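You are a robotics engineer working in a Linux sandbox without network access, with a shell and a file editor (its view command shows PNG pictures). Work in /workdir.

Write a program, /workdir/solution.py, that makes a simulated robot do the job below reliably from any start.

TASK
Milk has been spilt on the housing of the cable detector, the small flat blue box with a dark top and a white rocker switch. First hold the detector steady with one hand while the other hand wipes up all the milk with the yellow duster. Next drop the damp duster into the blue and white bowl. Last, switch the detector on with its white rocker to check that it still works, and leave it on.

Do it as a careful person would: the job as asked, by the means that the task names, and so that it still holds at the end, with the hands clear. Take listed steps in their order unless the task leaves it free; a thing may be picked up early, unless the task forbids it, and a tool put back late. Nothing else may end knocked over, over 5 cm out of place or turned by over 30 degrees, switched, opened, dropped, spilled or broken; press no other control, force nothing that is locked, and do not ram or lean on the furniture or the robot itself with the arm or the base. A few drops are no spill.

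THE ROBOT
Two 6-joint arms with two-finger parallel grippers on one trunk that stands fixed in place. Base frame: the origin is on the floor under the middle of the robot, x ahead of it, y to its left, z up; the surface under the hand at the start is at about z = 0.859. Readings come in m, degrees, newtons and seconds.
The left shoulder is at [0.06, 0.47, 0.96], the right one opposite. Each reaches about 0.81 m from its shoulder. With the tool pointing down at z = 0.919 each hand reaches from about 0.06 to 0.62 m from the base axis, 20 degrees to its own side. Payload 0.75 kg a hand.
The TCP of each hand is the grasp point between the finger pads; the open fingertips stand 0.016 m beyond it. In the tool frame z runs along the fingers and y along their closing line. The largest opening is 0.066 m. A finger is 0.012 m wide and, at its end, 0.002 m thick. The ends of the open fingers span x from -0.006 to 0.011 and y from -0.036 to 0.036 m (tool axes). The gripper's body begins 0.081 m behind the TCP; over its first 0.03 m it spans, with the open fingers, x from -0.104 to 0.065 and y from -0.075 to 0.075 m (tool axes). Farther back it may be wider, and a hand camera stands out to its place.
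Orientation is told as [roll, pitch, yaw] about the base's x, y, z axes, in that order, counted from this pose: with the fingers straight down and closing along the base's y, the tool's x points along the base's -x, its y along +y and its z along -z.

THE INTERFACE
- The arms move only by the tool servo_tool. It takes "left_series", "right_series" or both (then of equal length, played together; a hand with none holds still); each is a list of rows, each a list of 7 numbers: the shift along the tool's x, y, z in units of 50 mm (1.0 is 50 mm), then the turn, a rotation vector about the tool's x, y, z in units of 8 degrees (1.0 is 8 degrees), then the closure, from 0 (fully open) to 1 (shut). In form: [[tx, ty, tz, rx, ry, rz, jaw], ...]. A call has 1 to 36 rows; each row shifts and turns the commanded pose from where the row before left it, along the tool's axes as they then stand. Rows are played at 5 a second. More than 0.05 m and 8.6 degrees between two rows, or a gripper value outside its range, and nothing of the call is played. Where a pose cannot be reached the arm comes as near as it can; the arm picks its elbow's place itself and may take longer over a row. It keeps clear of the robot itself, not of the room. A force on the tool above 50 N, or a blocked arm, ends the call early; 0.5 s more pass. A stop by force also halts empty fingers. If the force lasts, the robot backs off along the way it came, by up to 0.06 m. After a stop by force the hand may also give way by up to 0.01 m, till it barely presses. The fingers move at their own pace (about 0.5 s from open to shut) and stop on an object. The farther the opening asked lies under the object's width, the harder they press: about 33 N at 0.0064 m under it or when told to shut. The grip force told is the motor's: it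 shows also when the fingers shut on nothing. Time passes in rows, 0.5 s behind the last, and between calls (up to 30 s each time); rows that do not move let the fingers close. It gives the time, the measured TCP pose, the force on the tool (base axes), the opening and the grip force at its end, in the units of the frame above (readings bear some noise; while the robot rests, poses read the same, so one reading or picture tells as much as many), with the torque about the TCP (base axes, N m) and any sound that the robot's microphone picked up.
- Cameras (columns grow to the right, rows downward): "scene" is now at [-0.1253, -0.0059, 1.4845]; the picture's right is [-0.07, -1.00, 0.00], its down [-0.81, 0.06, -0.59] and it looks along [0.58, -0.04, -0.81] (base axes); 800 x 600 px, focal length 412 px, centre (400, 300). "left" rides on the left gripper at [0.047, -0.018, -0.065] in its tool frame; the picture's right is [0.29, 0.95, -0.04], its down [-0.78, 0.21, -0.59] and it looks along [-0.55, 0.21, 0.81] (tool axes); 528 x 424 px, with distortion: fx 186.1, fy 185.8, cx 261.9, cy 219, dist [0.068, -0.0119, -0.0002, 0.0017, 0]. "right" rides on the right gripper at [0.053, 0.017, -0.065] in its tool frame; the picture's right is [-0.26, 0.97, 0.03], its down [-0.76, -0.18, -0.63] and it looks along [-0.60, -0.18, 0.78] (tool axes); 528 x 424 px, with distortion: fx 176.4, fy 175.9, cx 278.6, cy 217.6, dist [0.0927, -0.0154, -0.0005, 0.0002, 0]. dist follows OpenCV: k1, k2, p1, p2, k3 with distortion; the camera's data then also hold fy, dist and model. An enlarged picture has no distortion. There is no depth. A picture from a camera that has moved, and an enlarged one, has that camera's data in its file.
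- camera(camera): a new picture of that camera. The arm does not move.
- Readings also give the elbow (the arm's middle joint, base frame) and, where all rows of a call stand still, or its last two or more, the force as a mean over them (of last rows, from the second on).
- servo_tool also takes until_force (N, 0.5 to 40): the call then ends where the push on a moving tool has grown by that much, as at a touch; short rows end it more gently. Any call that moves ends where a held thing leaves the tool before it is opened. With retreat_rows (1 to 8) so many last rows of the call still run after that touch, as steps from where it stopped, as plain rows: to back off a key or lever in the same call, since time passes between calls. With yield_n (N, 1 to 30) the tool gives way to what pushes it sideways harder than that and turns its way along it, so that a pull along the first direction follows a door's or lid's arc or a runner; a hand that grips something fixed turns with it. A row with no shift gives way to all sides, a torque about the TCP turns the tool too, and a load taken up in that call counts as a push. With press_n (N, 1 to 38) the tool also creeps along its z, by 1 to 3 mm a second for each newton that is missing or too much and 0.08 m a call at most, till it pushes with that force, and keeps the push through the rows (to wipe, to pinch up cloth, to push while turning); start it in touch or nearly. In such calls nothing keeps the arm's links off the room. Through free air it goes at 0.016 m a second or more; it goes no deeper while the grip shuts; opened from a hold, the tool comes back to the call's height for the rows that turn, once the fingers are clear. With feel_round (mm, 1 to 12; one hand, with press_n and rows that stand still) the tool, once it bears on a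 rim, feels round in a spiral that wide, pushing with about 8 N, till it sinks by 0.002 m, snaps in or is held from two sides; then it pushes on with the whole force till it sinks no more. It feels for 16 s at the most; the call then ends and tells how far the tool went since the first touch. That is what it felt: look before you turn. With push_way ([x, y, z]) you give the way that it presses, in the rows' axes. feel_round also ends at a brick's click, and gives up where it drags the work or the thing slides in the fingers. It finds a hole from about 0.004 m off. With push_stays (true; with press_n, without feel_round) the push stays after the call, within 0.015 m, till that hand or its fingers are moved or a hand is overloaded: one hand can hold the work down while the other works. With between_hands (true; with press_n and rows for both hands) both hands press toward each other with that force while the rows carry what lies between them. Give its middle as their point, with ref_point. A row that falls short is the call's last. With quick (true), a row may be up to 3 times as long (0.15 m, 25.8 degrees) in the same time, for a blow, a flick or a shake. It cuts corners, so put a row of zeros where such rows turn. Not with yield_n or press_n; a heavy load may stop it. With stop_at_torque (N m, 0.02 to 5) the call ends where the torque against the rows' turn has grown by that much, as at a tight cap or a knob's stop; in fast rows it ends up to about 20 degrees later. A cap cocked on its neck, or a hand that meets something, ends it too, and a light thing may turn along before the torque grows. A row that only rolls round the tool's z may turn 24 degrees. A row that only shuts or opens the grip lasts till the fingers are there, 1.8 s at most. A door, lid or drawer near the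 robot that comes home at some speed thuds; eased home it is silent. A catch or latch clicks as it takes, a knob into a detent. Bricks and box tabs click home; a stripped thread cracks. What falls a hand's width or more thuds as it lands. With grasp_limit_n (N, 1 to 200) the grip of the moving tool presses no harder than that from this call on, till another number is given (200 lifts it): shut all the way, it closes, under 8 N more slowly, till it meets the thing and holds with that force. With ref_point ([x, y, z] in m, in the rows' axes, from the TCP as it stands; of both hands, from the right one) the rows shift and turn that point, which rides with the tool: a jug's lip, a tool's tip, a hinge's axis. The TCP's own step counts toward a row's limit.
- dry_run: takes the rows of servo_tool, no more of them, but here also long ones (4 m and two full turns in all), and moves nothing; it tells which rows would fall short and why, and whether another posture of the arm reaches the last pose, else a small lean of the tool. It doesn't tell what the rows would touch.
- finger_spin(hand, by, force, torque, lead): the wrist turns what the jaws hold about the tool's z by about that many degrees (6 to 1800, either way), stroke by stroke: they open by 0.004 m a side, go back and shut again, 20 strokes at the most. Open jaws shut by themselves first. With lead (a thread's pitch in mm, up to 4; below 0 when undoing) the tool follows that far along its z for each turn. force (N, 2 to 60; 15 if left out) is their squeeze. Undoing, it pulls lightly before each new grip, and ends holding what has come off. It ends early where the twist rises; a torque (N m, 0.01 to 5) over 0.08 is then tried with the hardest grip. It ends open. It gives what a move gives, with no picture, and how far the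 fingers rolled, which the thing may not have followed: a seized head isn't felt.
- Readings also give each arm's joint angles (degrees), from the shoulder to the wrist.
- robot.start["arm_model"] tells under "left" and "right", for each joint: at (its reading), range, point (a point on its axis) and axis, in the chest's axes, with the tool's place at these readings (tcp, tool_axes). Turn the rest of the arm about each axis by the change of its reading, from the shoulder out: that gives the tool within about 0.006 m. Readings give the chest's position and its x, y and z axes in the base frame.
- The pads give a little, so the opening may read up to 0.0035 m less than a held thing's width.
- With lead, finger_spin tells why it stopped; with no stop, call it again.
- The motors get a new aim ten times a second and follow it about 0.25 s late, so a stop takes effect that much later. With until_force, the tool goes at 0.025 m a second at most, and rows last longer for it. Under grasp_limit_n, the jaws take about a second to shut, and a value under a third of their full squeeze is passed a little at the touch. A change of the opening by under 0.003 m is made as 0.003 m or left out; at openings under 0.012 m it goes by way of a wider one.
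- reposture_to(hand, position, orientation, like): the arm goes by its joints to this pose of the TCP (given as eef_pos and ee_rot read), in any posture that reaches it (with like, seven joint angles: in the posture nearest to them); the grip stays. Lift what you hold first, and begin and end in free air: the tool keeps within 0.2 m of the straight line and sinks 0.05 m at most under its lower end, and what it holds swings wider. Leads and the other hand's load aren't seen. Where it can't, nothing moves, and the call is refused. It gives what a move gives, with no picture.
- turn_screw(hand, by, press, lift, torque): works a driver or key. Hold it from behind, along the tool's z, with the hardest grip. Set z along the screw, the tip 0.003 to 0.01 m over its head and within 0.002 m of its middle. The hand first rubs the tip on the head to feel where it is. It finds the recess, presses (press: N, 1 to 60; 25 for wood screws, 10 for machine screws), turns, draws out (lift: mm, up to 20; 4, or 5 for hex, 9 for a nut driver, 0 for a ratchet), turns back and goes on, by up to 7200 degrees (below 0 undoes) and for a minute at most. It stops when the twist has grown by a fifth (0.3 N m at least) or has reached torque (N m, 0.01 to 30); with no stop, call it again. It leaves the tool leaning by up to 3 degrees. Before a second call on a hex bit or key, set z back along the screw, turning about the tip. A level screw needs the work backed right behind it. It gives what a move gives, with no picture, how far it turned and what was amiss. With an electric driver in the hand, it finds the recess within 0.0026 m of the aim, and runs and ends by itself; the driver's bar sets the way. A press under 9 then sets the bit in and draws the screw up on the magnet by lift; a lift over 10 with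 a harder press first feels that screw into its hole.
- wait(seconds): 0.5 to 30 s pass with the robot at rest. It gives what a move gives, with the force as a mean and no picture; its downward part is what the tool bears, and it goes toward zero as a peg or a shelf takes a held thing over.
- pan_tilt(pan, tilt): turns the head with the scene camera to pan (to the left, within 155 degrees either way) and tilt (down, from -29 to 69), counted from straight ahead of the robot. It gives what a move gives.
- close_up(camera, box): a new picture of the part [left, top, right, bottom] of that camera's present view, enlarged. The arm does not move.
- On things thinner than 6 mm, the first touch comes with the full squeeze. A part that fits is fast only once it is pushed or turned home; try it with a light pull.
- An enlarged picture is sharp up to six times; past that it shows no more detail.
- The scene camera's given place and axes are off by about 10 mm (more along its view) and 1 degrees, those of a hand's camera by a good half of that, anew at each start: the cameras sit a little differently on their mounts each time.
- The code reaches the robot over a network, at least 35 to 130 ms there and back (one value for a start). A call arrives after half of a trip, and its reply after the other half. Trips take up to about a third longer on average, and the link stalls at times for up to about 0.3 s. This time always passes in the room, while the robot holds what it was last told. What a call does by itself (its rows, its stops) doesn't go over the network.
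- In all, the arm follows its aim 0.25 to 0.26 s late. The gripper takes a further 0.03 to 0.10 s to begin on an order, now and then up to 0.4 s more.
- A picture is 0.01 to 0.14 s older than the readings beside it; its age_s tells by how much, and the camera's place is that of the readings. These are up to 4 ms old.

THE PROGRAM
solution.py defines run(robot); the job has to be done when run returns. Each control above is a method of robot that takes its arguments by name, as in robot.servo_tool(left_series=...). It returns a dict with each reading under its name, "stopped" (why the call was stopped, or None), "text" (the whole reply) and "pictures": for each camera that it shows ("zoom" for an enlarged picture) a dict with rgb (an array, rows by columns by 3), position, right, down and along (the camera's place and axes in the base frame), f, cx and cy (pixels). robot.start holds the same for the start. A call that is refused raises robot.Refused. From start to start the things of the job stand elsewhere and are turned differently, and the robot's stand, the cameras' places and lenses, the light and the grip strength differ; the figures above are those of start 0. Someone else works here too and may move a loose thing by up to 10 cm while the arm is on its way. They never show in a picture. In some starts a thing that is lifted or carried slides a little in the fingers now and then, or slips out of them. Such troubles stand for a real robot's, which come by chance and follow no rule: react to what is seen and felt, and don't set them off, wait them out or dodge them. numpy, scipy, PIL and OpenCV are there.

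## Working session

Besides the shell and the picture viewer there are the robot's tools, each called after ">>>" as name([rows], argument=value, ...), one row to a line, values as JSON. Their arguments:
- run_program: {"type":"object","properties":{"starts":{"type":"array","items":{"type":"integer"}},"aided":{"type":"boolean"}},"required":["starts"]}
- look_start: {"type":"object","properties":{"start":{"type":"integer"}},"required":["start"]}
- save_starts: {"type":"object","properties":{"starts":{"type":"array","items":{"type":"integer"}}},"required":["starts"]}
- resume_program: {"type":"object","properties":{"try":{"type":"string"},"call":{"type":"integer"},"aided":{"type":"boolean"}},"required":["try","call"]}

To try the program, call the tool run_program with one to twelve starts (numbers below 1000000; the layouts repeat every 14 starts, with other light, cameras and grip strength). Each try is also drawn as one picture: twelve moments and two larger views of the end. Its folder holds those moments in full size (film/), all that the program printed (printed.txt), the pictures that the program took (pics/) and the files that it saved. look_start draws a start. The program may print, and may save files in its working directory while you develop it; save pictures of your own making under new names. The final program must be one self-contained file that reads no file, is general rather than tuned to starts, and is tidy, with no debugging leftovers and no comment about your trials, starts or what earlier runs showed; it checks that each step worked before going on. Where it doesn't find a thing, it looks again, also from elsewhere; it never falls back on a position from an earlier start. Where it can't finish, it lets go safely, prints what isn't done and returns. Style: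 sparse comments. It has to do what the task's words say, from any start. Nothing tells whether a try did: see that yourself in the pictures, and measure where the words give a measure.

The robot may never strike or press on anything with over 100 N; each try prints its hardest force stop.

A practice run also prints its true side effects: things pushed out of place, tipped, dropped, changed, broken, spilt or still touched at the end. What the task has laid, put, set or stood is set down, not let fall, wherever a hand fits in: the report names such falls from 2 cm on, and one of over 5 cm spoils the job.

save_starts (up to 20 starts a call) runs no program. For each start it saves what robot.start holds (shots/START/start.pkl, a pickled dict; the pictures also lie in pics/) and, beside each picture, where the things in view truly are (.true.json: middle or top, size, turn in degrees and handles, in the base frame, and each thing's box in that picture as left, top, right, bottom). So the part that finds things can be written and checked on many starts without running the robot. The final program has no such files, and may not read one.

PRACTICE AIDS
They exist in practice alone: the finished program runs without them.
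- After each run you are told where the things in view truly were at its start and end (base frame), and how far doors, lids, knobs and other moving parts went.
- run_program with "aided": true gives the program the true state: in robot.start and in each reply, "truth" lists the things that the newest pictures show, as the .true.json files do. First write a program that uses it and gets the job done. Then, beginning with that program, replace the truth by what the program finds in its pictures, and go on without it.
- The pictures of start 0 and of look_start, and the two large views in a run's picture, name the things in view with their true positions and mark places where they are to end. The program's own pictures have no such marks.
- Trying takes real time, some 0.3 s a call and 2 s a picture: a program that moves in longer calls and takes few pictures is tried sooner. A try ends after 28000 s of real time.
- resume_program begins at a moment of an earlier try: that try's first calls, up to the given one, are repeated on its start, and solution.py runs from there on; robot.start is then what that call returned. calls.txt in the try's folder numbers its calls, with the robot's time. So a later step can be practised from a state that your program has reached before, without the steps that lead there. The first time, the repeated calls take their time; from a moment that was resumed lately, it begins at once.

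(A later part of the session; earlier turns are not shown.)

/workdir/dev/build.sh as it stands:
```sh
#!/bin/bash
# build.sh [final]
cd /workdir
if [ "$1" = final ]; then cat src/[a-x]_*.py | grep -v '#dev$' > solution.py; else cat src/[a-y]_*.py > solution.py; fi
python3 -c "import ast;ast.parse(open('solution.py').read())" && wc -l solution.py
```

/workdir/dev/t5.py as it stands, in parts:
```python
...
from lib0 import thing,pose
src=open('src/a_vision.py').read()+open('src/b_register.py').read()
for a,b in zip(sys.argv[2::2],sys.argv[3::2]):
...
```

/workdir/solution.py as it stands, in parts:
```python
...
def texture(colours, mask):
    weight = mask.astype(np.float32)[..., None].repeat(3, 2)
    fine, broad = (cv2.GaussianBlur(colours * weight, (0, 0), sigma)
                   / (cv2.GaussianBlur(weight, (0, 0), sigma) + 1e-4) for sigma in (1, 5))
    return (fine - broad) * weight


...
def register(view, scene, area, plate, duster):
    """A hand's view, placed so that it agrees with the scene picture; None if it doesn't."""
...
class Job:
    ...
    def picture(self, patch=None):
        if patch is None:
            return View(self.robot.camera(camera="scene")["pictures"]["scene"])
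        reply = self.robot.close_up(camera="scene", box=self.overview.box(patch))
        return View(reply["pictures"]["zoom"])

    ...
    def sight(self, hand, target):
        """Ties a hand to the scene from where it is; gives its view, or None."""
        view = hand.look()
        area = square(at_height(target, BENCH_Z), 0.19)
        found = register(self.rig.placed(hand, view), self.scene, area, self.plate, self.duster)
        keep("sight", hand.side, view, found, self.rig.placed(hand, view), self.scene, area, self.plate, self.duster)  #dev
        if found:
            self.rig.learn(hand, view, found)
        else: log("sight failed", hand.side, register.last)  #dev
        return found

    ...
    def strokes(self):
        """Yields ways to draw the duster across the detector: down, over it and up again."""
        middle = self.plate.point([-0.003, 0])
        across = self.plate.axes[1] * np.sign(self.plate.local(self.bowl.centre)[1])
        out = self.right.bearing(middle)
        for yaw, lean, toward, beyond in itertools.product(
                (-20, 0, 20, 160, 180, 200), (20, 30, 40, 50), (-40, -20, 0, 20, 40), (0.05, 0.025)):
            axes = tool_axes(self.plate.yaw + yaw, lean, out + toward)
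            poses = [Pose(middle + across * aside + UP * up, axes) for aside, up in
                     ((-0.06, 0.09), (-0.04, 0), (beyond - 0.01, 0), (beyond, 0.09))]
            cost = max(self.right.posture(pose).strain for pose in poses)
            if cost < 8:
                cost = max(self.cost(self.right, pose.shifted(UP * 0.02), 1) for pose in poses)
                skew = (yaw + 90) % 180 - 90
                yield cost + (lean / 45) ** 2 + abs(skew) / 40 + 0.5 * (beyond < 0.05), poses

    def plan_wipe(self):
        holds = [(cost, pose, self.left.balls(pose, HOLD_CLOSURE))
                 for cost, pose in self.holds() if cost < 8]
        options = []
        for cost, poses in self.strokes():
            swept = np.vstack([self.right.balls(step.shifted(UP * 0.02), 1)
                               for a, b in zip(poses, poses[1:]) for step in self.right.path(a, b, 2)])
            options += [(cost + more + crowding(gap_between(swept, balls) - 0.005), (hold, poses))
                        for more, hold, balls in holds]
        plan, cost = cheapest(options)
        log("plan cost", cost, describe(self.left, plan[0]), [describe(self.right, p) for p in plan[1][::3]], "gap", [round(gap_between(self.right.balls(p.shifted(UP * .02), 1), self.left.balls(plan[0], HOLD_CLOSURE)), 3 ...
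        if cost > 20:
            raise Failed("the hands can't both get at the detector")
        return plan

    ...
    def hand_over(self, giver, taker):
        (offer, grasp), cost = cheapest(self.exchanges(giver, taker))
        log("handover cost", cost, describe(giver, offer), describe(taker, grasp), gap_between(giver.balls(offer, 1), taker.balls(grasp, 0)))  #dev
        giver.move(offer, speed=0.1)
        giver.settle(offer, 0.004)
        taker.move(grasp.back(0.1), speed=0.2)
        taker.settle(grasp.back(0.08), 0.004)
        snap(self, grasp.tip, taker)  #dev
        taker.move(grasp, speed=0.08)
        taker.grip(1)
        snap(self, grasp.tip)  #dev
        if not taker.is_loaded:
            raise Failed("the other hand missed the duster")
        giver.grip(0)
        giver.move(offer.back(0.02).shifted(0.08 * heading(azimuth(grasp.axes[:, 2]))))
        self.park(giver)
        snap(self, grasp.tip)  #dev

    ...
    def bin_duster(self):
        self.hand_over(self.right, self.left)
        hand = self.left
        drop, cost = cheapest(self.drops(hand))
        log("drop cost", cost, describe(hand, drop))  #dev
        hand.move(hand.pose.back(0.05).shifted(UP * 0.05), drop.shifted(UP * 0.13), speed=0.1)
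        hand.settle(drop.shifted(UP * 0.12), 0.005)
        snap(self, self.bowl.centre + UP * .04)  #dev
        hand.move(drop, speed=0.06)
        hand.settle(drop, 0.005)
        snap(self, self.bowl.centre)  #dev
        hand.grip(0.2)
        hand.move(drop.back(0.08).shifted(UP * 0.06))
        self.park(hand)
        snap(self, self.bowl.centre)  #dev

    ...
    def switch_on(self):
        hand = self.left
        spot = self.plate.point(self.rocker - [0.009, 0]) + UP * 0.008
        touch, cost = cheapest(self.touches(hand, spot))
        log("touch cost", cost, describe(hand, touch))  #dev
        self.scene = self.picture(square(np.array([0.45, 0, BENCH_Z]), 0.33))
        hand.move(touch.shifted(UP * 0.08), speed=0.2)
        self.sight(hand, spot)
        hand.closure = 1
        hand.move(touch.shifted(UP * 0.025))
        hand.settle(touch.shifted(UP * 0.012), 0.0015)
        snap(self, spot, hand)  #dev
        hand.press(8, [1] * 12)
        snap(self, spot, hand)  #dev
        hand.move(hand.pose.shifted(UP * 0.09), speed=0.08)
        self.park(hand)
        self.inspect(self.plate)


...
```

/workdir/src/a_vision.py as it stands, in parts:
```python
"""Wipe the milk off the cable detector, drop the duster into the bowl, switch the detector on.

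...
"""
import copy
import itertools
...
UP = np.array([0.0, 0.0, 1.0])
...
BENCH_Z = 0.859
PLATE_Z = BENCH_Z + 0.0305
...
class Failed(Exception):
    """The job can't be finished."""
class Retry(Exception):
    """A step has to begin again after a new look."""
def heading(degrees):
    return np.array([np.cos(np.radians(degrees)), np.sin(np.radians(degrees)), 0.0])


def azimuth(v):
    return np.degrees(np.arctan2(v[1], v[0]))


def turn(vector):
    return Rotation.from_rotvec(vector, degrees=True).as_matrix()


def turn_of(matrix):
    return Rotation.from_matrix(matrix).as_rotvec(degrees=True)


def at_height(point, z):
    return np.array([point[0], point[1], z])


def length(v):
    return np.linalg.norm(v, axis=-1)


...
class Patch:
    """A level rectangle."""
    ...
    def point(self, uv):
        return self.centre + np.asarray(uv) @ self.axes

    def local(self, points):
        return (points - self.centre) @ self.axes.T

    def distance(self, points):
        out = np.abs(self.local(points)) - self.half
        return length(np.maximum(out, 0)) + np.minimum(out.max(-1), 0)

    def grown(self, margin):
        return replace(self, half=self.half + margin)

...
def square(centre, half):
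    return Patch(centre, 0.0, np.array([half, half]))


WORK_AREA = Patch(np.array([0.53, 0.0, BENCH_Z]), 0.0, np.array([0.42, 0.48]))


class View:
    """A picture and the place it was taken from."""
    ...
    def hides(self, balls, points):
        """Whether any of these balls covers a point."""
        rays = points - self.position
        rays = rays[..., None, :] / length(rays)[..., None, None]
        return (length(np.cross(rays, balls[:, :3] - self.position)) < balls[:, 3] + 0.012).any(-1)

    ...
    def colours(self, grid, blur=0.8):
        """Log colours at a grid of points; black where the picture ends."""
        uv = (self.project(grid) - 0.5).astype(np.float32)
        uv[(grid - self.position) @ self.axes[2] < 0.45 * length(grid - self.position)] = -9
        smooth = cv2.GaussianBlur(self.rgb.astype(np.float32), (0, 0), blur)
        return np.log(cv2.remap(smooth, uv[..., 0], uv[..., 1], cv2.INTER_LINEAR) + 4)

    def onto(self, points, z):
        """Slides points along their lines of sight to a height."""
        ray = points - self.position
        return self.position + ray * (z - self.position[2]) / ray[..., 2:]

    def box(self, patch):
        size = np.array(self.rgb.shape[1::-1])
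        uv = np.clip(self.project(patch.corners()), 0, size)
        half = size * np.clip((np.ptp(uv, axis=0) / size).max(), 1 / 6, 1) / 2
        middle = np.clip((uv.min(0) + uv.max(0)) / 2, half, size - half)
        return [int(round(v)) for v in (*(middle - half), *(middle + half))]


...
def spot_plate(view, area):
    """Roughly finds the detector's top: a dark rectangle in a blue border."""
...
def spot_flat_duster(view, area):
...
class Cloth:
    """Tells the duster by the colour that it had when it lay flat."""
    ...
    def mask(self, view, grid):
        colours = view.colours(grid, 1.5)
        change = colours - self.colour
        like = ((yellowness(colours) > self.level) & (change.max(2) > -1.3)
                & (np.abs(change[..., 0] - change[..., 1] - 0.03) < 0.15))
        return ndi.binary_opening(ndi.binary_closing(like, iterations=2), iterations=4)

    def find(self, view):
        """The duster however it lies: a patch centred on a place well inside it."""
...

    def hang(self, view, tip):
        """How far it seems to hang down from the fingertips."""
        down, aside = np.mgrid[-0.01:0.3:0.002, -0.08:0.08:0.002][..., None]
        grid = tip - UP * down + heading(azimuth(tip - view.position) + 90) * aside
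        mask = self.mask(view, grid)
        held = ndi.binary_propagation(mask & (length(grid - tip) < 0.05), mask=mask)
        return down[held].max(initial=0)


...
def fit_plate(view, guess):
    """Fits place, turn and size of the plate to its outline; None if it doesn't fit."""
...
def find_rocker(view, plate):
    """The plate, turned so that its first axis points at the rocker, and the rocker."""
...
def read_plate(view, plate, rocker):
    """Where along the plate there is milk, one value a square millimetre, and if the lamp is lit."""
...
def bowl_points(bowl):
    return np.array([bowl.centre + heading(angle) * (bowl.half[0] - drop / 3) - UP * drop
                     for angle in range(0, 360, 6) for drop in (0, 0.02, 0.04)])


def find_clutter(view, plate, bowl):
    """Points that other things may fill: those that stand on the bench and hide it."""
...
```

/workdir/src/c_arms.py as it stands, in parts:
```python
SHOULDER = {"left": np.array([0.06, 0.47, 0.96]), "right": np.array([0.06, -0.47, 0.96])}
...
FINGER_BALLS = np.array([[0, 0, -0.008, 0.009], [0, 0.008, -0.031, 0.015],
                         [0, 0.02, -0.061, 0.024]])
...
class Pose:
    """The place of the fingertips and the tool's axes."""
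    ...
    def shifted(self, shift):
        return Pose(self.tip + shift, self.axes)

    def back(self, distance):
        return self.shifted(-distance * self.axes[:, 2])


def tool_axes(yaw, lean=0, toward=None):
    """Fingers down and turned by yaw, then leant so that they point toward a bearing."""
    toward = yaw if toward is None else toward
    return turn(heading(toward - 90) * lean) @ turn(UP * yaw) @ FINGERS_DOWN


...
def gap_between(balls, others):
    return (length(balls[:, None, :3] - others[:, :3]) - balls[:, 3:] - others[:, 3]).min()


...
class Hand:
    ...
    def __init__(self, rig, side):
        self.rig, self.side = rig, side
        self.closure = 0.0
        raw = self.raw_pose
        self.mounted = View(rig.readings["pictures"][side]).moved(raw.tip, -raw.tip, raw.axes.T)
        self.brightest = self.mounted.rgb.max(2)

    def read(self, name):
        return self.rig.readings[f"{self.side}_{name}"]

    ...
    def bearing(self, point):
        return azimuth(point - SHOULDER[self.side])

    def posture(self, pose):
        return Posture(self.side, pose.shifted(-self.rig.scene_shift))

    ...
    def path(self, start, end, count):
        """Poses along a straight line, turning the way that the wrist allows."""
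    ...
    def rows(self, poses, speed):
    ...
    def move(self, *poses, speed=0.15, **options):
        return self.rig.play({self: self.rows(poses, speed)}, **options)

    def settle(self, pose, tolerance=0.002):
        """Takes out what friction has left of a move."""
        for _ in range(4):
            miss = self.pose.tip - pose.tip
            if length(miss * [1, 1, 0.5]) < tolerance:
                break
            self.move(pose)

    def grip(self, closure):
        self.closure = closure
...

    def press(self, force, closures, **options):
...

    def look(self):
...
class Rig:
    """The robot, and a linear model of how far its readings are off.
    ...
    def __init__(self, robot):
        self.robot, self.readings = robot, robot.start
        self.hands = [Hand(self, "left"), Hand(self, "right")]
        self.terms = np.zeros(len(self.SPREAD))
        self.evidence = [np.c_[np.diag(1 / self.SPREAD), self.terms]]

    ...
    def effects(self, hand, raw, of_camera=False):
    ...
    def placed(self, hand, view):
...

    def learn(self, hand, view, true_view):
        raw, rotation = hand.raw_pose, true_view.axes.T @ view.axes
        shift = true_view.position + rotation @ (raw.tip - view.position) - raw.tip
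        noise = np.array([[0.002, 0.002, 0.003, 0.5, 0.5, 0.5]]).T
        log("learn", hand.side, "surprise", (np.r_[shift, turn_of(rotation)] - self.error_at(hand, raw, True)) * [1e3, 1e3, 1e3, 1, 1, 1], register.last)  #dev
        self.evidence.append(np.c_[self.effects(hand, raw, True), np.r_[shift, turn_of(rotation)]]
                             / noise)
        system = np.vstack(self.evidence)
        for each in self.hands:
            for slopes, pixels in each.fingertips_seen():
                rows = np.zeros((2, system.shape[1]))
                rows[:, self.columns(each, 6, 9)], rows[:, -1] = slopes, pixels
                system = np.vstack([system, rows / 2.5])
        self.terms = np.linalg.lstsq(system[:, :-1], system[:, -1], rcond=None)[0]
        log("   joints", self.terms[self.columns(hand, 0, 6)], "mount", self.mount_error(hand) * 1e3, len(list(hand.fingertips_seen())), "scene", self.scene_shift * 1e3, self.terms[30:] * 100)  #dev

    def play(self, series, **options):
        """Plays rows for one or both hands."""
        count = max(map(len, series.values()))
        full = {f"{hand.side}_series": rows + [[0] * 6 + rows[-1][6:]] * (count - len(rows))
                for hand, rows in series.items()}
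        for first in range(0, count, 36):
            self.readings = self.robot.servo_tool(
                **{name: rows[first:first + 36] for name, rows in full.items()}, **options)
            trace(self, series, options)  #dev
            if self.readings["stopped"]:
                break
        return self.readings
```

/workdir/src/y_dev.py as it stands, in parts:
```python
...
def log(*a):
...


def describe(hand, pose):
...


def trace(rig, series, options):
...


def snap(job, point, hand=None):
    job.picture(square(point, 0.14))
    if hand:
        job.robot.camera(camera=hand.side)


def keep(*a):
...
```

```bash
cd /workdir && python3 - <<'E'
import re
s=open('src/a_vision.py').read()
a=s.index("\n    def hang(");b=s.index("        return down[held].max(initial=0)\n")+len("        return down[held].max(initial=0)\n")
s=s[:a]+s[b:]
s=s.replace("WORK_AREA = Patch(np.array([0.53, 0.0, BENCH_Z]), 0.0, np.array([0.42, 0.48]))","WORK_AREA = Patch(np.array([0.53, 0.0, BENCH_Z]), 0.0, np.array([0.42, 0.48]))\nCLOSE_AREA = Patch(np.array([0.53, 0.0, BENCH_Z + 0.02]), 0.0, np.array([0.40, 0.32]))")
open('src/a_vision.py','w').write(s)
s=open('src/c_arms.py').read()
s=s.replace('''        for _ in range(4):
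            miss = self.pose.tip - pose.tip
            if length(miss * [1, 1, 0.5]) < tolerance:
                break
            self.move(pose)
''','''        for _ in range(4):
            if length((self.pose.tip - pose.tip) * [1, 1, 0.5]) > tolerance:
                self.move(pose)
        if length(self.pose.tip - pose.tip) > 0.01 + tolerance:
            raise Retry(f"the {self.side} hand can't get where it should")
''')
s=s.replace('''            trace(self, series, options)  #dev
            if self.readings["stopped"]:
                break
        return self.readings
''','''            trace(self, series, options)  #dev
            if self.readings["stopped"]:
                raise Retry(self.readings["stopped"])
            if self.carrier and not self.carrier.is_loaded:
                raise Retry("the duster slipped out of the fingers")
        return self.readings
''')
s=s.replace('''        self.terms = np.zeros(len(self.SPREAD))
''','''        self.carrier = None
        self.terms = np.zeros(len(self.SPREAD))
''')
open('src/c_arms.py','w').write(s)
E
cat > src/d_job.py <<'E'


HOLD_CLOSURE = 0.42
CARRY_Z = BENCH_Z + 0.19
HEAD_POSES = ((0, 48), (14, 42), (-14, 54))


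def cheapest(options):
    """The plan of the cheapest (cost, plan) pair; None if even that is out of the question."""
    cost, plan = min(options, key=lambda option: option[0], default=(np.inf, None))
    cheapest.last = cost  #dev
    return plan if cost < 30 else None


def crowding(gap):
    return max(0.0, (0.03 - gap) / 0.02) ** 4 + 30 * (gap < 0)


class Workbench:
    """What the scene camera has found."""

    def __init__(self, rig):
        self.rig = rig
        self.overview = self.scene = self.cloth = self.clutter = self.obstacles = None
        self.plate = self.rocker = self.bowl = self.duster = self.home = self.milk = None
        self.lamp_lit = self.duster_flat = False

    def close_up(self, patch):
        reply = self.rig.robot.close_up(camera="scene", box=self.overview.box(patch))
        return View(reply["pictures"]["zoom"])

    def survey(self, *needed):
        """Updates all that is in sight, turning the head till the needed things are."""
        for count, (pan, tilt) in enumerate(HEAD_POSES):
            self.rig.readings = self.rig.robot.pan_tilt(pan=pan, tilt=tilt)
            self.overview = View(self.rig.robot.camera(camera="scene")["pictures"]["scene"])
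            self.scene = self.close_up(WORK_AREA if count else CLOSE_AREA)
            found = {"detector": self.find_detector(), "bowl": self.find_bowl(),
                     "duster": self.rig.carrier or self.find_duster()}
            log("survey", {k: bool(v) for k, v in found.items()}, self.plate, self.duster, self.bowl)  #dev
            missing = [name for name in needed if not found[name]]
            if not missing:
                break
        else:
            raise Failed(f"can't find the {' or the '.join(missing)}")
        if self.clutter is None:
            self.clutter = find_clutter(self.overview, self.plate, self.bowl)
        self.obstacles = cKDTree(np.vstack([self.clutter, bowl_points(self.bowl)]))

    def find_detector(self):
        self.milk = None
        guess = spot_plate(self.scene, WORK_AREA)
        if guess:
            view = self.close_up(square(guess.centre, 0.11))
            plate = fit_plate(view, guess)
            found = plate and find_rocker(view, plate)
            if found:
                self.plate, self.rocker = found
                self.milk, self.lamp_lit = read_plate(view, *found)
        return self.milk is not None

    def find_bowl(self):
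        bowl = find_bowl(self.scene, WORK_AREA)
        self.bowl = bowl or self.bowl
        return bowl

    def find_duster(self):
        flat = spot_flat_duster(self.scene, WORK_AREA)
        if flat and not self.cloth:
            self.cloth, self.home = Cloth(self.scene, flat), flat
            found = flat
        else:
            found = self.cloth and self.cloth.find(self.scene)
        if found:
            self.duster_flat = bool(flat) and flat.distance(found.centre) < 0
            self.duster = flat if self.duster_flat else found
        return found

    def confirm(self, patch, name):
        """Checks that a thing still is where it was, as far as the hands leave it in sight."""
        now = self.close_up(CLOSE_AREA)
        balls = [hand.balls(hand.pose, hand.closure) for hand in self.rig.hands]
        if self.rig.carrier:
            balls += [[*(self.rig.carrier.pose.tip - UP * down), 0.04] for down in (0.02, 0.06, 0.1)]
        grid = patch.grown(0.015).grid(0.003)
        seen = ~now.hides(np.vstack(balls), grid)
        before, after = (texture(view.colours(grid), seen) for view in (self.scene, now))
        log("confirm", name, float(seen.mean()), float(((before - after) ** 2).sum() / (before ** 2 + after ** 2 + 1e-9).sum()))  #dev
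        if seen.mean() > 0.1 and ((before - after) ** 2).sum() > 0.3 * (before ** 2 + after ** 2).sum():
            raise Retry(f"the {name} has been moved")

    def cloth_at_bowl(self):
        """The areas of duster that show inside the bowl's rim and around it."""
        area = self.bowl.grown(0.08)
        grid = area.grid(0.002)
        view = self.close_up(area)
        cloth = self.cloth.mask(view, grid)
        fresh = length(view.colours(grid, 1.5) - self.scene.colours(grid)) > 0.25
        beyond = length(grid - self.bowl.centre) - self.bowl.half[0]
        outside = ndi.binary_opening(cloth & fresh & ~self.cloth.mask(self.scene, grid), iterations=2)
        log("cloth at bowl", int((cloth & (beyond < 0)).sum()) * 4, int((outside & (beyond > 0.005)).sum()) * 4)  #dev
        return (cloth & (beyond < 0)).sum() * 4e-6, (outside & (beyond > 0.005)).sum() * 4e-6


class Planner:
    """Chooses poses that keep within the arms' range and clear of things and of each other."""

    def __init__(self, bench):
        self.bench = bench

    def cost(self, hand, pose, closure):
        balls = hand.balls(pose, closure)
        gaps = self.bench.obstacles.query(balls[:, :3])[0]
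        body = slice(2 * len(FINGER_BALLS), None)
        gaps[body] = np.minimum(gaps[body], balls[body, 2] - PLATE_Z)
        return hand.posture(pose).strain + crowding((gaps - balls[:, 3]).min())

    def above(self, hand, tip, yaw):
        """A pose in free air that leans no more than it must."""
        poses = {lean: Pose(tip, tool_axes(yaw, lean, hand.bearing(tip))) for lean in range(0, 70, 10)}
        return poses[min(poses, key=lambda lean: lean / 20 + hand.posture(poses[lean]).strain)]

    def holds(self, hand):
        """Yields ways to press on an end of the detector, a finger on each side of its axis."""
        plate = self.bench.plate
        for inward, skew, flip, lean in itertools.product(
                (plate.yaw, plate.yaw + 180), (-15, 0, 15), (0, 180), (0, 10, 20, 30, 40)):
            pose = Pose(plate.centre - heading(inward) * (plate.half[0] - 0.014),
                        tool_axes(inward + skew + flip, lean, inward + skew))
            cost = self.cost(hand, pose, HOLD_CLOSURE) + hand.posture(pose.back(0.09)).strain
            if cost < 20:
                yield cost + (lean / 30) ** 2 + abs(skew) / 30, pose

    def strokes(self, hand, along):
        """Yields ways to draw the duster across the detector: down, over it and up again."""
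        plate = self.bench.plate
        across = plate.axes[1] * np.copysign(1, plate.local(self.bench.bowl.centre)[1])
        for skew, flip, lean, swing, beyond in itertools.product(
                (-20, 0, 20), (0, 180), (20, 30, 40, 50), (-40, -20, 0, 20, 40), (0.055, 0.025)):
            axes = tool_axes(plate.yaw + skew + flip, lean, hand.bearing(plate.centre) + swing)
            # The cloth hangs a little ahead of leaning fingers.
            middle = plate.point([along - 0.015 * axes[:, 2] @ plate.axes[0], 0])
            poses = [Pose(middle + across * aside + UP * up, axes) for aside, up in
                     ((-0.06, 0.11), (-0.04, 0.03), (beyond - 0.005, 0.03), (beyond, 0.11))]
            if max(hand.posture(pose).strain for pose in poses) < 20:
                cost = max(self.cost(hand, pose, 1) for pose in poses)
                yield cost + (lean / 45) ** 2 + abs(skew) / 40 + (beyond < 0.05), poses

    def wipe(self, holder, wiper, along):
        holds = [(cost, pose, holder.balls(pose, HOLD_CLOSURE)) for cost, pose in self.holds(holder)]
        options = []
        for cost, poses in self.strokes(wiper, along):
            swept = np.vstack([wiper.balls(pose, 1) for leg in zip(poses, poses[1:])
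                               for pose in wiper.path(*leg, 2)])
            options += [(cost + more + crowding(gap_between(swept, balls) - 0.005), (hold, poses))
                        for more, hold, balls in holds]
        return cheapest(options)

    def pinch(self, hand, other):
        """The fingers close along the duster, so that it buckles between them."""
        duster, plate = self.bench.duster, self.bench.plate
        spot = duster.centre
        on_top = self.bench.scene.onto(spot, PLATE_Z + 0.008)
        if plate.distance(on_top) < 0.005:
            spot = on_top
        bystander, options = other.balls(other.pose, other.closure), []
        for skew, flip, lean in itertools.product(range(-90, 90, 15), (90, 270), range(-50, 60, 10)):
            pose = Pose(spot, tool_axes(duster.yaw + flip + skew, lean))
            sweep = pose.point(np.outer(np.linspace(-0.036, 0.036, 7), [0, 1, 0]))
            gap = (self.bench.rocker if spot is on_top else plate).distance(sweep).min() - 0.012
            cost = self.cost(hand, pose, 0) + hand.posture(pose.shifted(UP * 0.06)).strain
            cost += crowding(min(gap, gap_between(hand.balls(pose, 0), bystander)))
            cost += (skew / 30) ** 2 + abs(lean) / 10 + abs(hand.posture(pose).roll) / 200
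            options.append((cost, pose))
        return cheapest(options)

    def exchange(self, giver, taker):
        """Poses that put the taker's fingers round the cloth that hangs from the giver's."""
        options = []
        for along, height, swing, flip, give, take in itertools.product(
                (-0.06, 0, 0.06), (0, 0.04), (-30, -15, 0, 15, 30), (0, 180), (15, 30), (60, 75)):
            tip = at_height(self.bench.home.point([along, 0]), CARRY_Z + height)
            way = taker.bearing(tip) + swing
            offer = Pose(tip, tool_axes(way + flip, give, way + 180))
            grasp = Pose(tip + 0.025 * (offer.axes[:, 2] - UP) + 0.008 * heading(way),
                         tool_axes(way, take))
            gap = gap_between(giver.balls(offer, 1), taker.balls(grasp, 0))
            cost = self.cost(giver, offer, 1) + crowding(gap + 0.005) + give / 30
            cost += max(self.cost(taker, pose, 0) for pose in (grasp, grasp.back(0.08)))
            cost += 10 * height + 10 * length(tip - self.bench.plate.centre)
            options.append((cost, (offer, grasp)))
        return cheapest(options)

    def drop(self, hand):
        options = []
        for height, swing, lean in itertools.product(
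                (0.005, 0.02, 0.035, 0.05), (-30, -15, 0, 15, 30), range(20, 80, 10)):
            tip = self.bench.bowl.centre + UP * height
            pose = Pose(tip, tool_axes(hand.bearing(tip) + swing, lean))
            cost = self.cost(hand, pose, 0.2) + abs(swing) / 60 + abs(lean - 50) / 50 + 40 * height
            options.append((cost, pose))
        return cheapest(options)

    def touch(self, hand, spot):
        """The shut fingertips stand on the rocker, their width along the detector."""
        options = []
        for flip, lean in itertools.product((0, 180), (0, 10, 20, 30, 40)):
            pose = Pose(spot, tool_axes(self.bench.plate.yaw + flip, lean, hand.bearing(spot)))
            cost = self.cost(hand, pose, 1) + hand.posture(pose.back(0.08)).strain
            options.append((cost + lean / 15 + abs(hand.posture(pose).roll) / 200, pose))
        return cheapest(options)


class Job:
    def __init__(self, robot):
        self.rig = Rig(robot)
        self.bench = Workbench(self.rig)
        self.plan = Planner(self.bench)
        self.left, self.right = self.rig.hands
        self.holder = self.stroke = None
        self.levelling = np.zeros(3)
        self.wet_spot = 0.0

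    def other(self, hand):
        return self.left if hand is self.right else self.right

    def persist(self, step, *arguments):
        for _ in range(7):
            try:
                return step(*arguments)
            except Retry as trouble:
                reason = str(trouble)
                log("RETRY", reason)  #dev
                self.recover()
        raise Failed(reason)

    def recover(self):
        if self.rig.carrier and not self.rig.carrier.is_loaded:
            self.let_go()
        self.clear_view()
        self.bench.survey("duster")

    def resting_pose(self, hand):
        if hand is self.rig.carrier:
            tip = at_height(self.bench.home.centre, CARRY_Z + 0.01)
            if hand is self.left:
                tip = at_height(self.bench.plate.centre + [0, 0.19, 0], CARRY_Z + 0.03)
        else:
            tip = at_height(SHOULDER[hand.side] * 0.8 + [0.2, 0, 0], BENCH_Z + 0.22)
        return self.plan.above(hand, tip, hand.bearing(tip))

    def clear_view(self):
        """Takes the hands out of the way, but for one that holds the detector."""
        series = {}
        for hand in self.rig.hands:
            pose, rest = hand.pose, self.resting_pose(hand)
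            if hand is not self.holder and length(pose.tip - rest.tip) > 0.04:
                hand.closure = float(hand is self.rig.carrier)
                rise = max(0, BENCH_Z + 0.14 - pose.tip[2])
                series[hand] = hand.rows([pose.back(rise / 2).shifted(UP * rise / 2), rest],
                                         0.1 if hand is self.rig.carrier else 0.2)
        if series:
            self.rig.play(series)

    def let_go(self):
        """Lays down whatever may still hang from the fingers."""
        hand, self.rig.carrier = self.rig.carrier, None
        if hand.is_loaded:
            tip = at_height(self.bench.home.centre, CARRY_Z)
            hand.move(*(self.plan.above(hand, tip - UP * down, hand.bearing(tip))
                        for down in (0, 0.12)), speed=0.1)
        hand.grip(0.7)
        hand.move(hand.pose.back(0.06))

    def sight(self, hand, target):
        """Ties a hand to the scene from where it is; False if its picture doesn't match."""
        bench, view = self.bench, hand.look()
        area = square(at_height(target, BENCH_Z), 0.19)
        found = register(self.rig.placed(hand, view), bench.scene, area, bench.plate, bench.duster)
        keep("sight", hand.side, view, found, self.rig.placed(hand, view), bench.scene, area, bench.plate, bench.duster)  #dev
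        if not found: log("sight failed", hand.side, register.last)  #dev
        return bool(found) and self.rig.learn(hand, view, found)

    def get_bearings(self, hand, target):
        for count, (swing, height) in enumerate(((0, 0.14), (40, 0.17), (-40, 0.17), (80, 0.14))):
            tip = at_height(target, BENCH_Z + height)
            hand.move(self.plan.above(hand, tip, hand.bearing(tip) + swing), speed=0.2)
            if self.sight(hand, target):
                return
        raise Retry(f"the {hand.side} camera doesn't recognise the bench")

    def hold_detector(self, hand):
        plate = self.bench.plate
        self.get_bearings(hand, plate.centre)
        plan = self.plan.wipe(hand, self.other(hand), self.wet_spot)
        if not plan:
            raise Failed("the hands can't both get at the detector")
        hold, self.stroke = plan
        log("plan cost", cheapest.last, describe(hand, hold), [describe(self.other(hand), p) for p in plan[1][::3]], "gap", [round(gap_between(self.other(hand).balls(p, 1), hand.balls(hold, HOLD_CLOSURE)), 3) for p in plan[1]])  #dev
        hand.move(hold.back(0.09))
        self.sight(hand, plate.centre)
        hand.closure = HOLD_CLOSURE
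        hand.move(hold.shifted(UP * 0.03))
        hand.settle(hold.shifted(UP * 0.02))
        self.bench.confirm(plate, "detector")
        hand.move(hold.shifted(UP * -0.003), speed=0.008)
        hand.press(6, [HOLD_CLOSURE] * 8, push_stays=True)
        miss = hand.pose.tip - hold.tip
        snap(self.bench, plate.centre)  #dev
        if abs(miss[2]) > 0.015 or length(miss[:2]) > 0.015:
            raise Retry("the holding hand missed the detector")
        self.holder = hand

    def release_detector(self):
        hand, self.holder = self.holder, None
        if hand:
            hand.move(hand.pose.shifted(UP * 0.025), speed=0.03)
            hand.move(hand.pose.shifted(UP * 0.05))

    def pick_up(self, wanted):
        """Pinches the duster, with the wanted hand if that can get at it."""
        if self.holder and not self.plan.pinch(wanted, self.holder):
            self.release_detector()
            self.clear_view()
            self.bench.survey("duster")
        hand = wanted if self.plan.pinch(wanted, self.other(wanted)) else self.other(wanted)
        duster = self.bench.duster
        lookout = duster.centre + 0.08 * heading(azimuth(self.bench.plate.centre - duster.centre))
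        self.get_bearings(hand, lookout if self.bench.duster_flat else duster.centre)
        pinch = self.plan.pinch(hand, self.other(hand))
        if not pinch:
            raise Failed("the duster lies out of reach")
        log("pinch", cheapest.last, describe(hand, pinch), self.levelling)  #dev
        if self.bench.duster_flat:
            hand.move(self.plan.above(hand, lookout + UP * 0.135, azimuth(-pinch.axes[:, 0])))
            self.sight(hand, lookout)
        pinch.axes = turn(self.levelling) @ pinch.axes
        hand.move(pinch.back(0.08), pinch.shifted(UP * 0.025))
        self.bench.confirm(duster, "duster")
        hand.settle(pinch.shifted(UP * 0.012), 0.004)
        hand.press(8, [0] * 12 + [1] * 4)
        hand.move(pinch.shifted(UP * 0.07), speed=0.1)
        snap(self.bench, hand.pose.tip - UP * .03)  #dev
        if hand.is_loaded:
            self.rig.carrier = hand
            hand.move(self.plan.above(hand, at_height(pinch.tip, CARRY_Z + 0.01),
                                      azimuth(-pinch.axes[:, 0])), speed=0.1)
            return
        self.recover()
        # A duster that isn't caught slides toward the finger that stood higher.
        slid = (self.bench.duster.centre - duster.centre) @ pinch.axes[:, 1]
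        if abs(slid) > 0.01:
            self.levelling += 4 * np.sign(slid) * np.cross(UP, pinch.axes[:, 1])
        raise Retry("the fingers don't catch the duster")

    def wipe_once(self, height):
        if not self.rig.carrier:
            if self.bench.duster_flat and not self.holder:
                self.hold_detector(self.left)
            self.pick_up(self.other(self.holder or self.left))
        if not self.holder:
            if self.rig.carrier is self.right and not self.plan.wipe(self.left, self.right, self.wet_spot):
                self.hand_over(self.right, self.left)
            self.clear_view()
            self.bench.survey("detector")
            self.hold_detector(self.other(self.rig.carrier))
        hand = self.rig.carrier
        start, near, far, end = self.stroke
        near, far = (Pose(at_height(pose.tip, PLATE_Z + height), pose.axes) for pose in (near, far))
        hand.move(start.back(0.05), start, speed=0.1)
        hand.move(near.shifted(UP * 0.015), speed=0.08)
        hand.settle(near, 0.004)
        hand.move(far, speed=0.04)
        snap(self.bench, self.bench.plate.centre + UP * .03)  #dev
        hand.move(end, far, near, start, speed=0.06)
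        hand.move(start.back(0.05), self.resting_pose(hand), speed=0.1)
        self.release_detector()
        self.clear_view()
        self.bench.survey("detector")

    def wipe_up(self):
        self.clear_view()
        self.bench.survey("detector", "duster", "bowl")
        for height in (0.04, 0.035, 0.03, 0.03, 0.025):
            milk, spots = self.bench.milk, np.linspace(-0.05, 0.05, 21)
            wetness = np.exp(-((spots[:, None] - milk) / 0.025) ** 2).sum(1)
            self.wet_spot = spots[np.argmax(wetness - np.abs(spots))]
            self.persist(self.wipe_once, height)
            if len(self.bench.milk) < 3:
                return
        raise Failed("milk is left on the detector")

    def hand_over(self, giver, taker):
        plan = self.plan.exchange(giver, taker)
        if not plan:
            raise Failed("there is no room to pass the duster from hand to hand")
        offer, grasp = plan
        log("handover cost", cheapest.last, describe(giver, offer), describe(taker, grasp))  #dev
        giver.move(offer, speed=0.1)
        giver.settle(offer, 0.004)
        taker.move(grasp.back(0.1), speed=0.2)
        taker.settle(grasp.back(0.08), 0.004)
        taker.move(grasp, speed=0.08)
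        taker.grip(1)
        snap(self.bench, grasp.tip)  #dev
        if not taker.is_loaded:
            taker.grip(0)
            taker.move(grasp.back(0.1))
            raise Retry("the other hand doesn't catch the duster")
        self.rig.carrier = taker
        giver.grip(0)
        giver.move(offer.back(0.02).shifted(0.08 * heading(azimuth(grasp.axes[:, 2]))),
                   self.resting_pose(giver))

    def duster_in_bowl(self):
        inside, outside = self.bench.cloth_at_bowl()
        return inside > max(0.001, 2 * outside)

    def drop_once(self):
        if not self.rig.carrier:
            if self.duster_in_bowl():
                return
            self.pick_up(self.left if self.bench.duster.centre[1] > 0 else self.right)
        if self.rig.carrier is self.right and not self.plan.drop(self.right):
            self.hand_over(self.right, self.left)
        hand, bowl = self.rig.carrier, self.bench.bowl
        drop = self.plan.drop(hand)
        if not drop:
            raise Failed("the bowl stands out of reach")
        log("drop cost", cheapest.last, describe(hand, drop))  #dev
        high = drop.shifted(UP * 0.17)
        if hand.posture(high).strain > 1:
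            high = self.plan.above(hand, high.tip, hand.bearing(high.tip))
        hand.move(hand.pose.back(0.05).shifted(UP * 0.05), high, drop.shifted(UP * 0.1), speed=0.1)
        self.bench.confirm(bowl, "bowl")
        hand.move(drop, speed=0.05)
        hand.settle(drop, 0.005)
        if self.bench.cloth_at_bowl()[1] > 0.002:
            raise Retry("the duster hangs over the bowl's rim")
        self.rig.carrier = None
        hand.grip(0.2)
        hand.move(drop.back(0.08).shifted(UP * 0.06))
        self.clear_view()
        if not self.duster_in_bowl():
            raise Retry("the duster missed the bowl")

    def drop_duster(self):
        self.persist(self.drop_once)

    def press_rocker(self, inward):
        self.bench.survey("detector")
        if self.bench.lamp_lit:
            return
        spot = self.bench.rocker.point([-inward, 0])
        hand = self.left if self.plan.touch(self.left, spot) else self.right
        touch = self.plan.touch(hand, spot)
        if not touch:
            raise Failed("the rocker is out of reach")
        log("touch cost", cheapest.last, describe(hand, touch))  #dev
        hand.move(touch.back(0.08), speed=0.2)
        self.sight(hand, spot)
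        hand.closure = 1
        hand.move(touch.shifted(UP * 0.025))
        hand.settle(touch.shifted(UP * 0.014), 0.0015)
        self.bench.confirm(self.bench.plate, "detector")
        for force in (4, 8, 13, 19, 26, 34):
            readings = hand.press(force, [1] * 7, push_stays=True)
            astray = length((hand.pose.tip - spot)[:2]) > 0.012
            if astray or "click" in str(readings.get("sound")):
                break
        snap(self.bench, spot, hand)  #dev
        hand.move(hand.pose.shifted(UP * (0.06 + 0.002 * force)), speed=0.08)
        self.clear_view()
        self.bench.survey("detector")

    def switch_on(self):
        for inward in (0.011, 0.014, 0.008, 0.011):
            self.persist(self.press_rocker, inward)
            if self.bench.lamp_lit:
                return
        raise Failed("the detector's lamp doesn't light")

    def stand_down(self):
        for step in (self.let_go,) * bool(self.rig.carrier) + (self.release_detector, self.clear_view):
            with contextlib.suppress(Retry, self.rig.robot.Refused):
                step()


def run(robot):
    job = Job(robot)
    steps = {"wipe up the milk": job.wipe_up, "drop the duster into the bowl": job.drop_duster,
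             "switch the detector on": job.switch_on}
    for done, step in enumerate(steps.values()):
        try:
            step()
        except (Failed, Retry, robot.Refused) as trouble:
            job.stand_down()
            print(f"Not done: {', '.join(list(steps)[done:])} ({trouble}).")
            return
    print("Done: the milk is wiped up, the duster is in the bowl and the detector is on.")
E
sed -i 's/^import copy/import contextlib\nimport copy/' src/a_vision.py
python3 - <<'E'
s=open('/workdir/src/y_dev.py').read()
s=s.replace("job.picture(square(point, 0.14))","job.close_up(square(point, 0.14))").replace("job.robot.camera","job.rig.robot.camera")
open('/workdir/src/y_dev.py','w').write(s)
s=open('/workdir/src/c_arms.py').read()
a=s.index("    def learn(");b=s.index("        system = np.vstack(self.evidence)")
s=s[:a]+'''    def learn(self, hand, view, true_view):
        """Takes in where a hand's camera truly was; False if that can't be believed."""
        raw, rotation = hand.raw_pose, true_view.axes.T @ view.axes
        error = np.r_[true_view.position + rotation @ (raw.tip - view.position) - raw.tip,
                      turn_of(rotation)]
        noise = np.array([[0.002, 0.002, 0.003, 0.5, 0.5, 0.5]]).T
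        new, old = np.c_[self.effects(hand, raw, True), error] / noise, self.evidence[:, :-1]
        surprise = new[:, -1] - new[:, :-1] @ self.terms
        doubt = np.eye(6) + new[:, :-1] @ np.linalg.solve(old.T @ old, new[:, :-1].T)
        log("learn", hand.side, "surprise", surprise * noise[:, 0] * [1e3, 1e3, 1e3, 1, 1, 1], register.last, "chi2", float(surprise @ np.linalg.solve(doubt, surprise)))  #dev
        if surprise @ np.linalg.solve(doubt, surprise) > 30:
            return False
        self.evidence = np.vstack([self.evidence, new])
'''+s[b:].replace("        system = np.vstack(self.evidence)","        system = self.evidence")
s=s.replace("self.evidence = [np.c_[np.diag(1 / self.SPREAD), self.terms]]","self.evidence = np.c_[np.diag(1 / self.SPREAD), self.terms]")
s=s.replace('''self.terms[30:] * 100)  #dev
''','''self.terms[30:] * 100)  #dev
        return True
''')
open('/workdir/src/c_arms.py','w').write(s)
E
dev/build.sh; python3 -m pyflakes solution.py 2>&1 | head
```

```text
1330 solution.py
python3.13: No module named pyflakes
```

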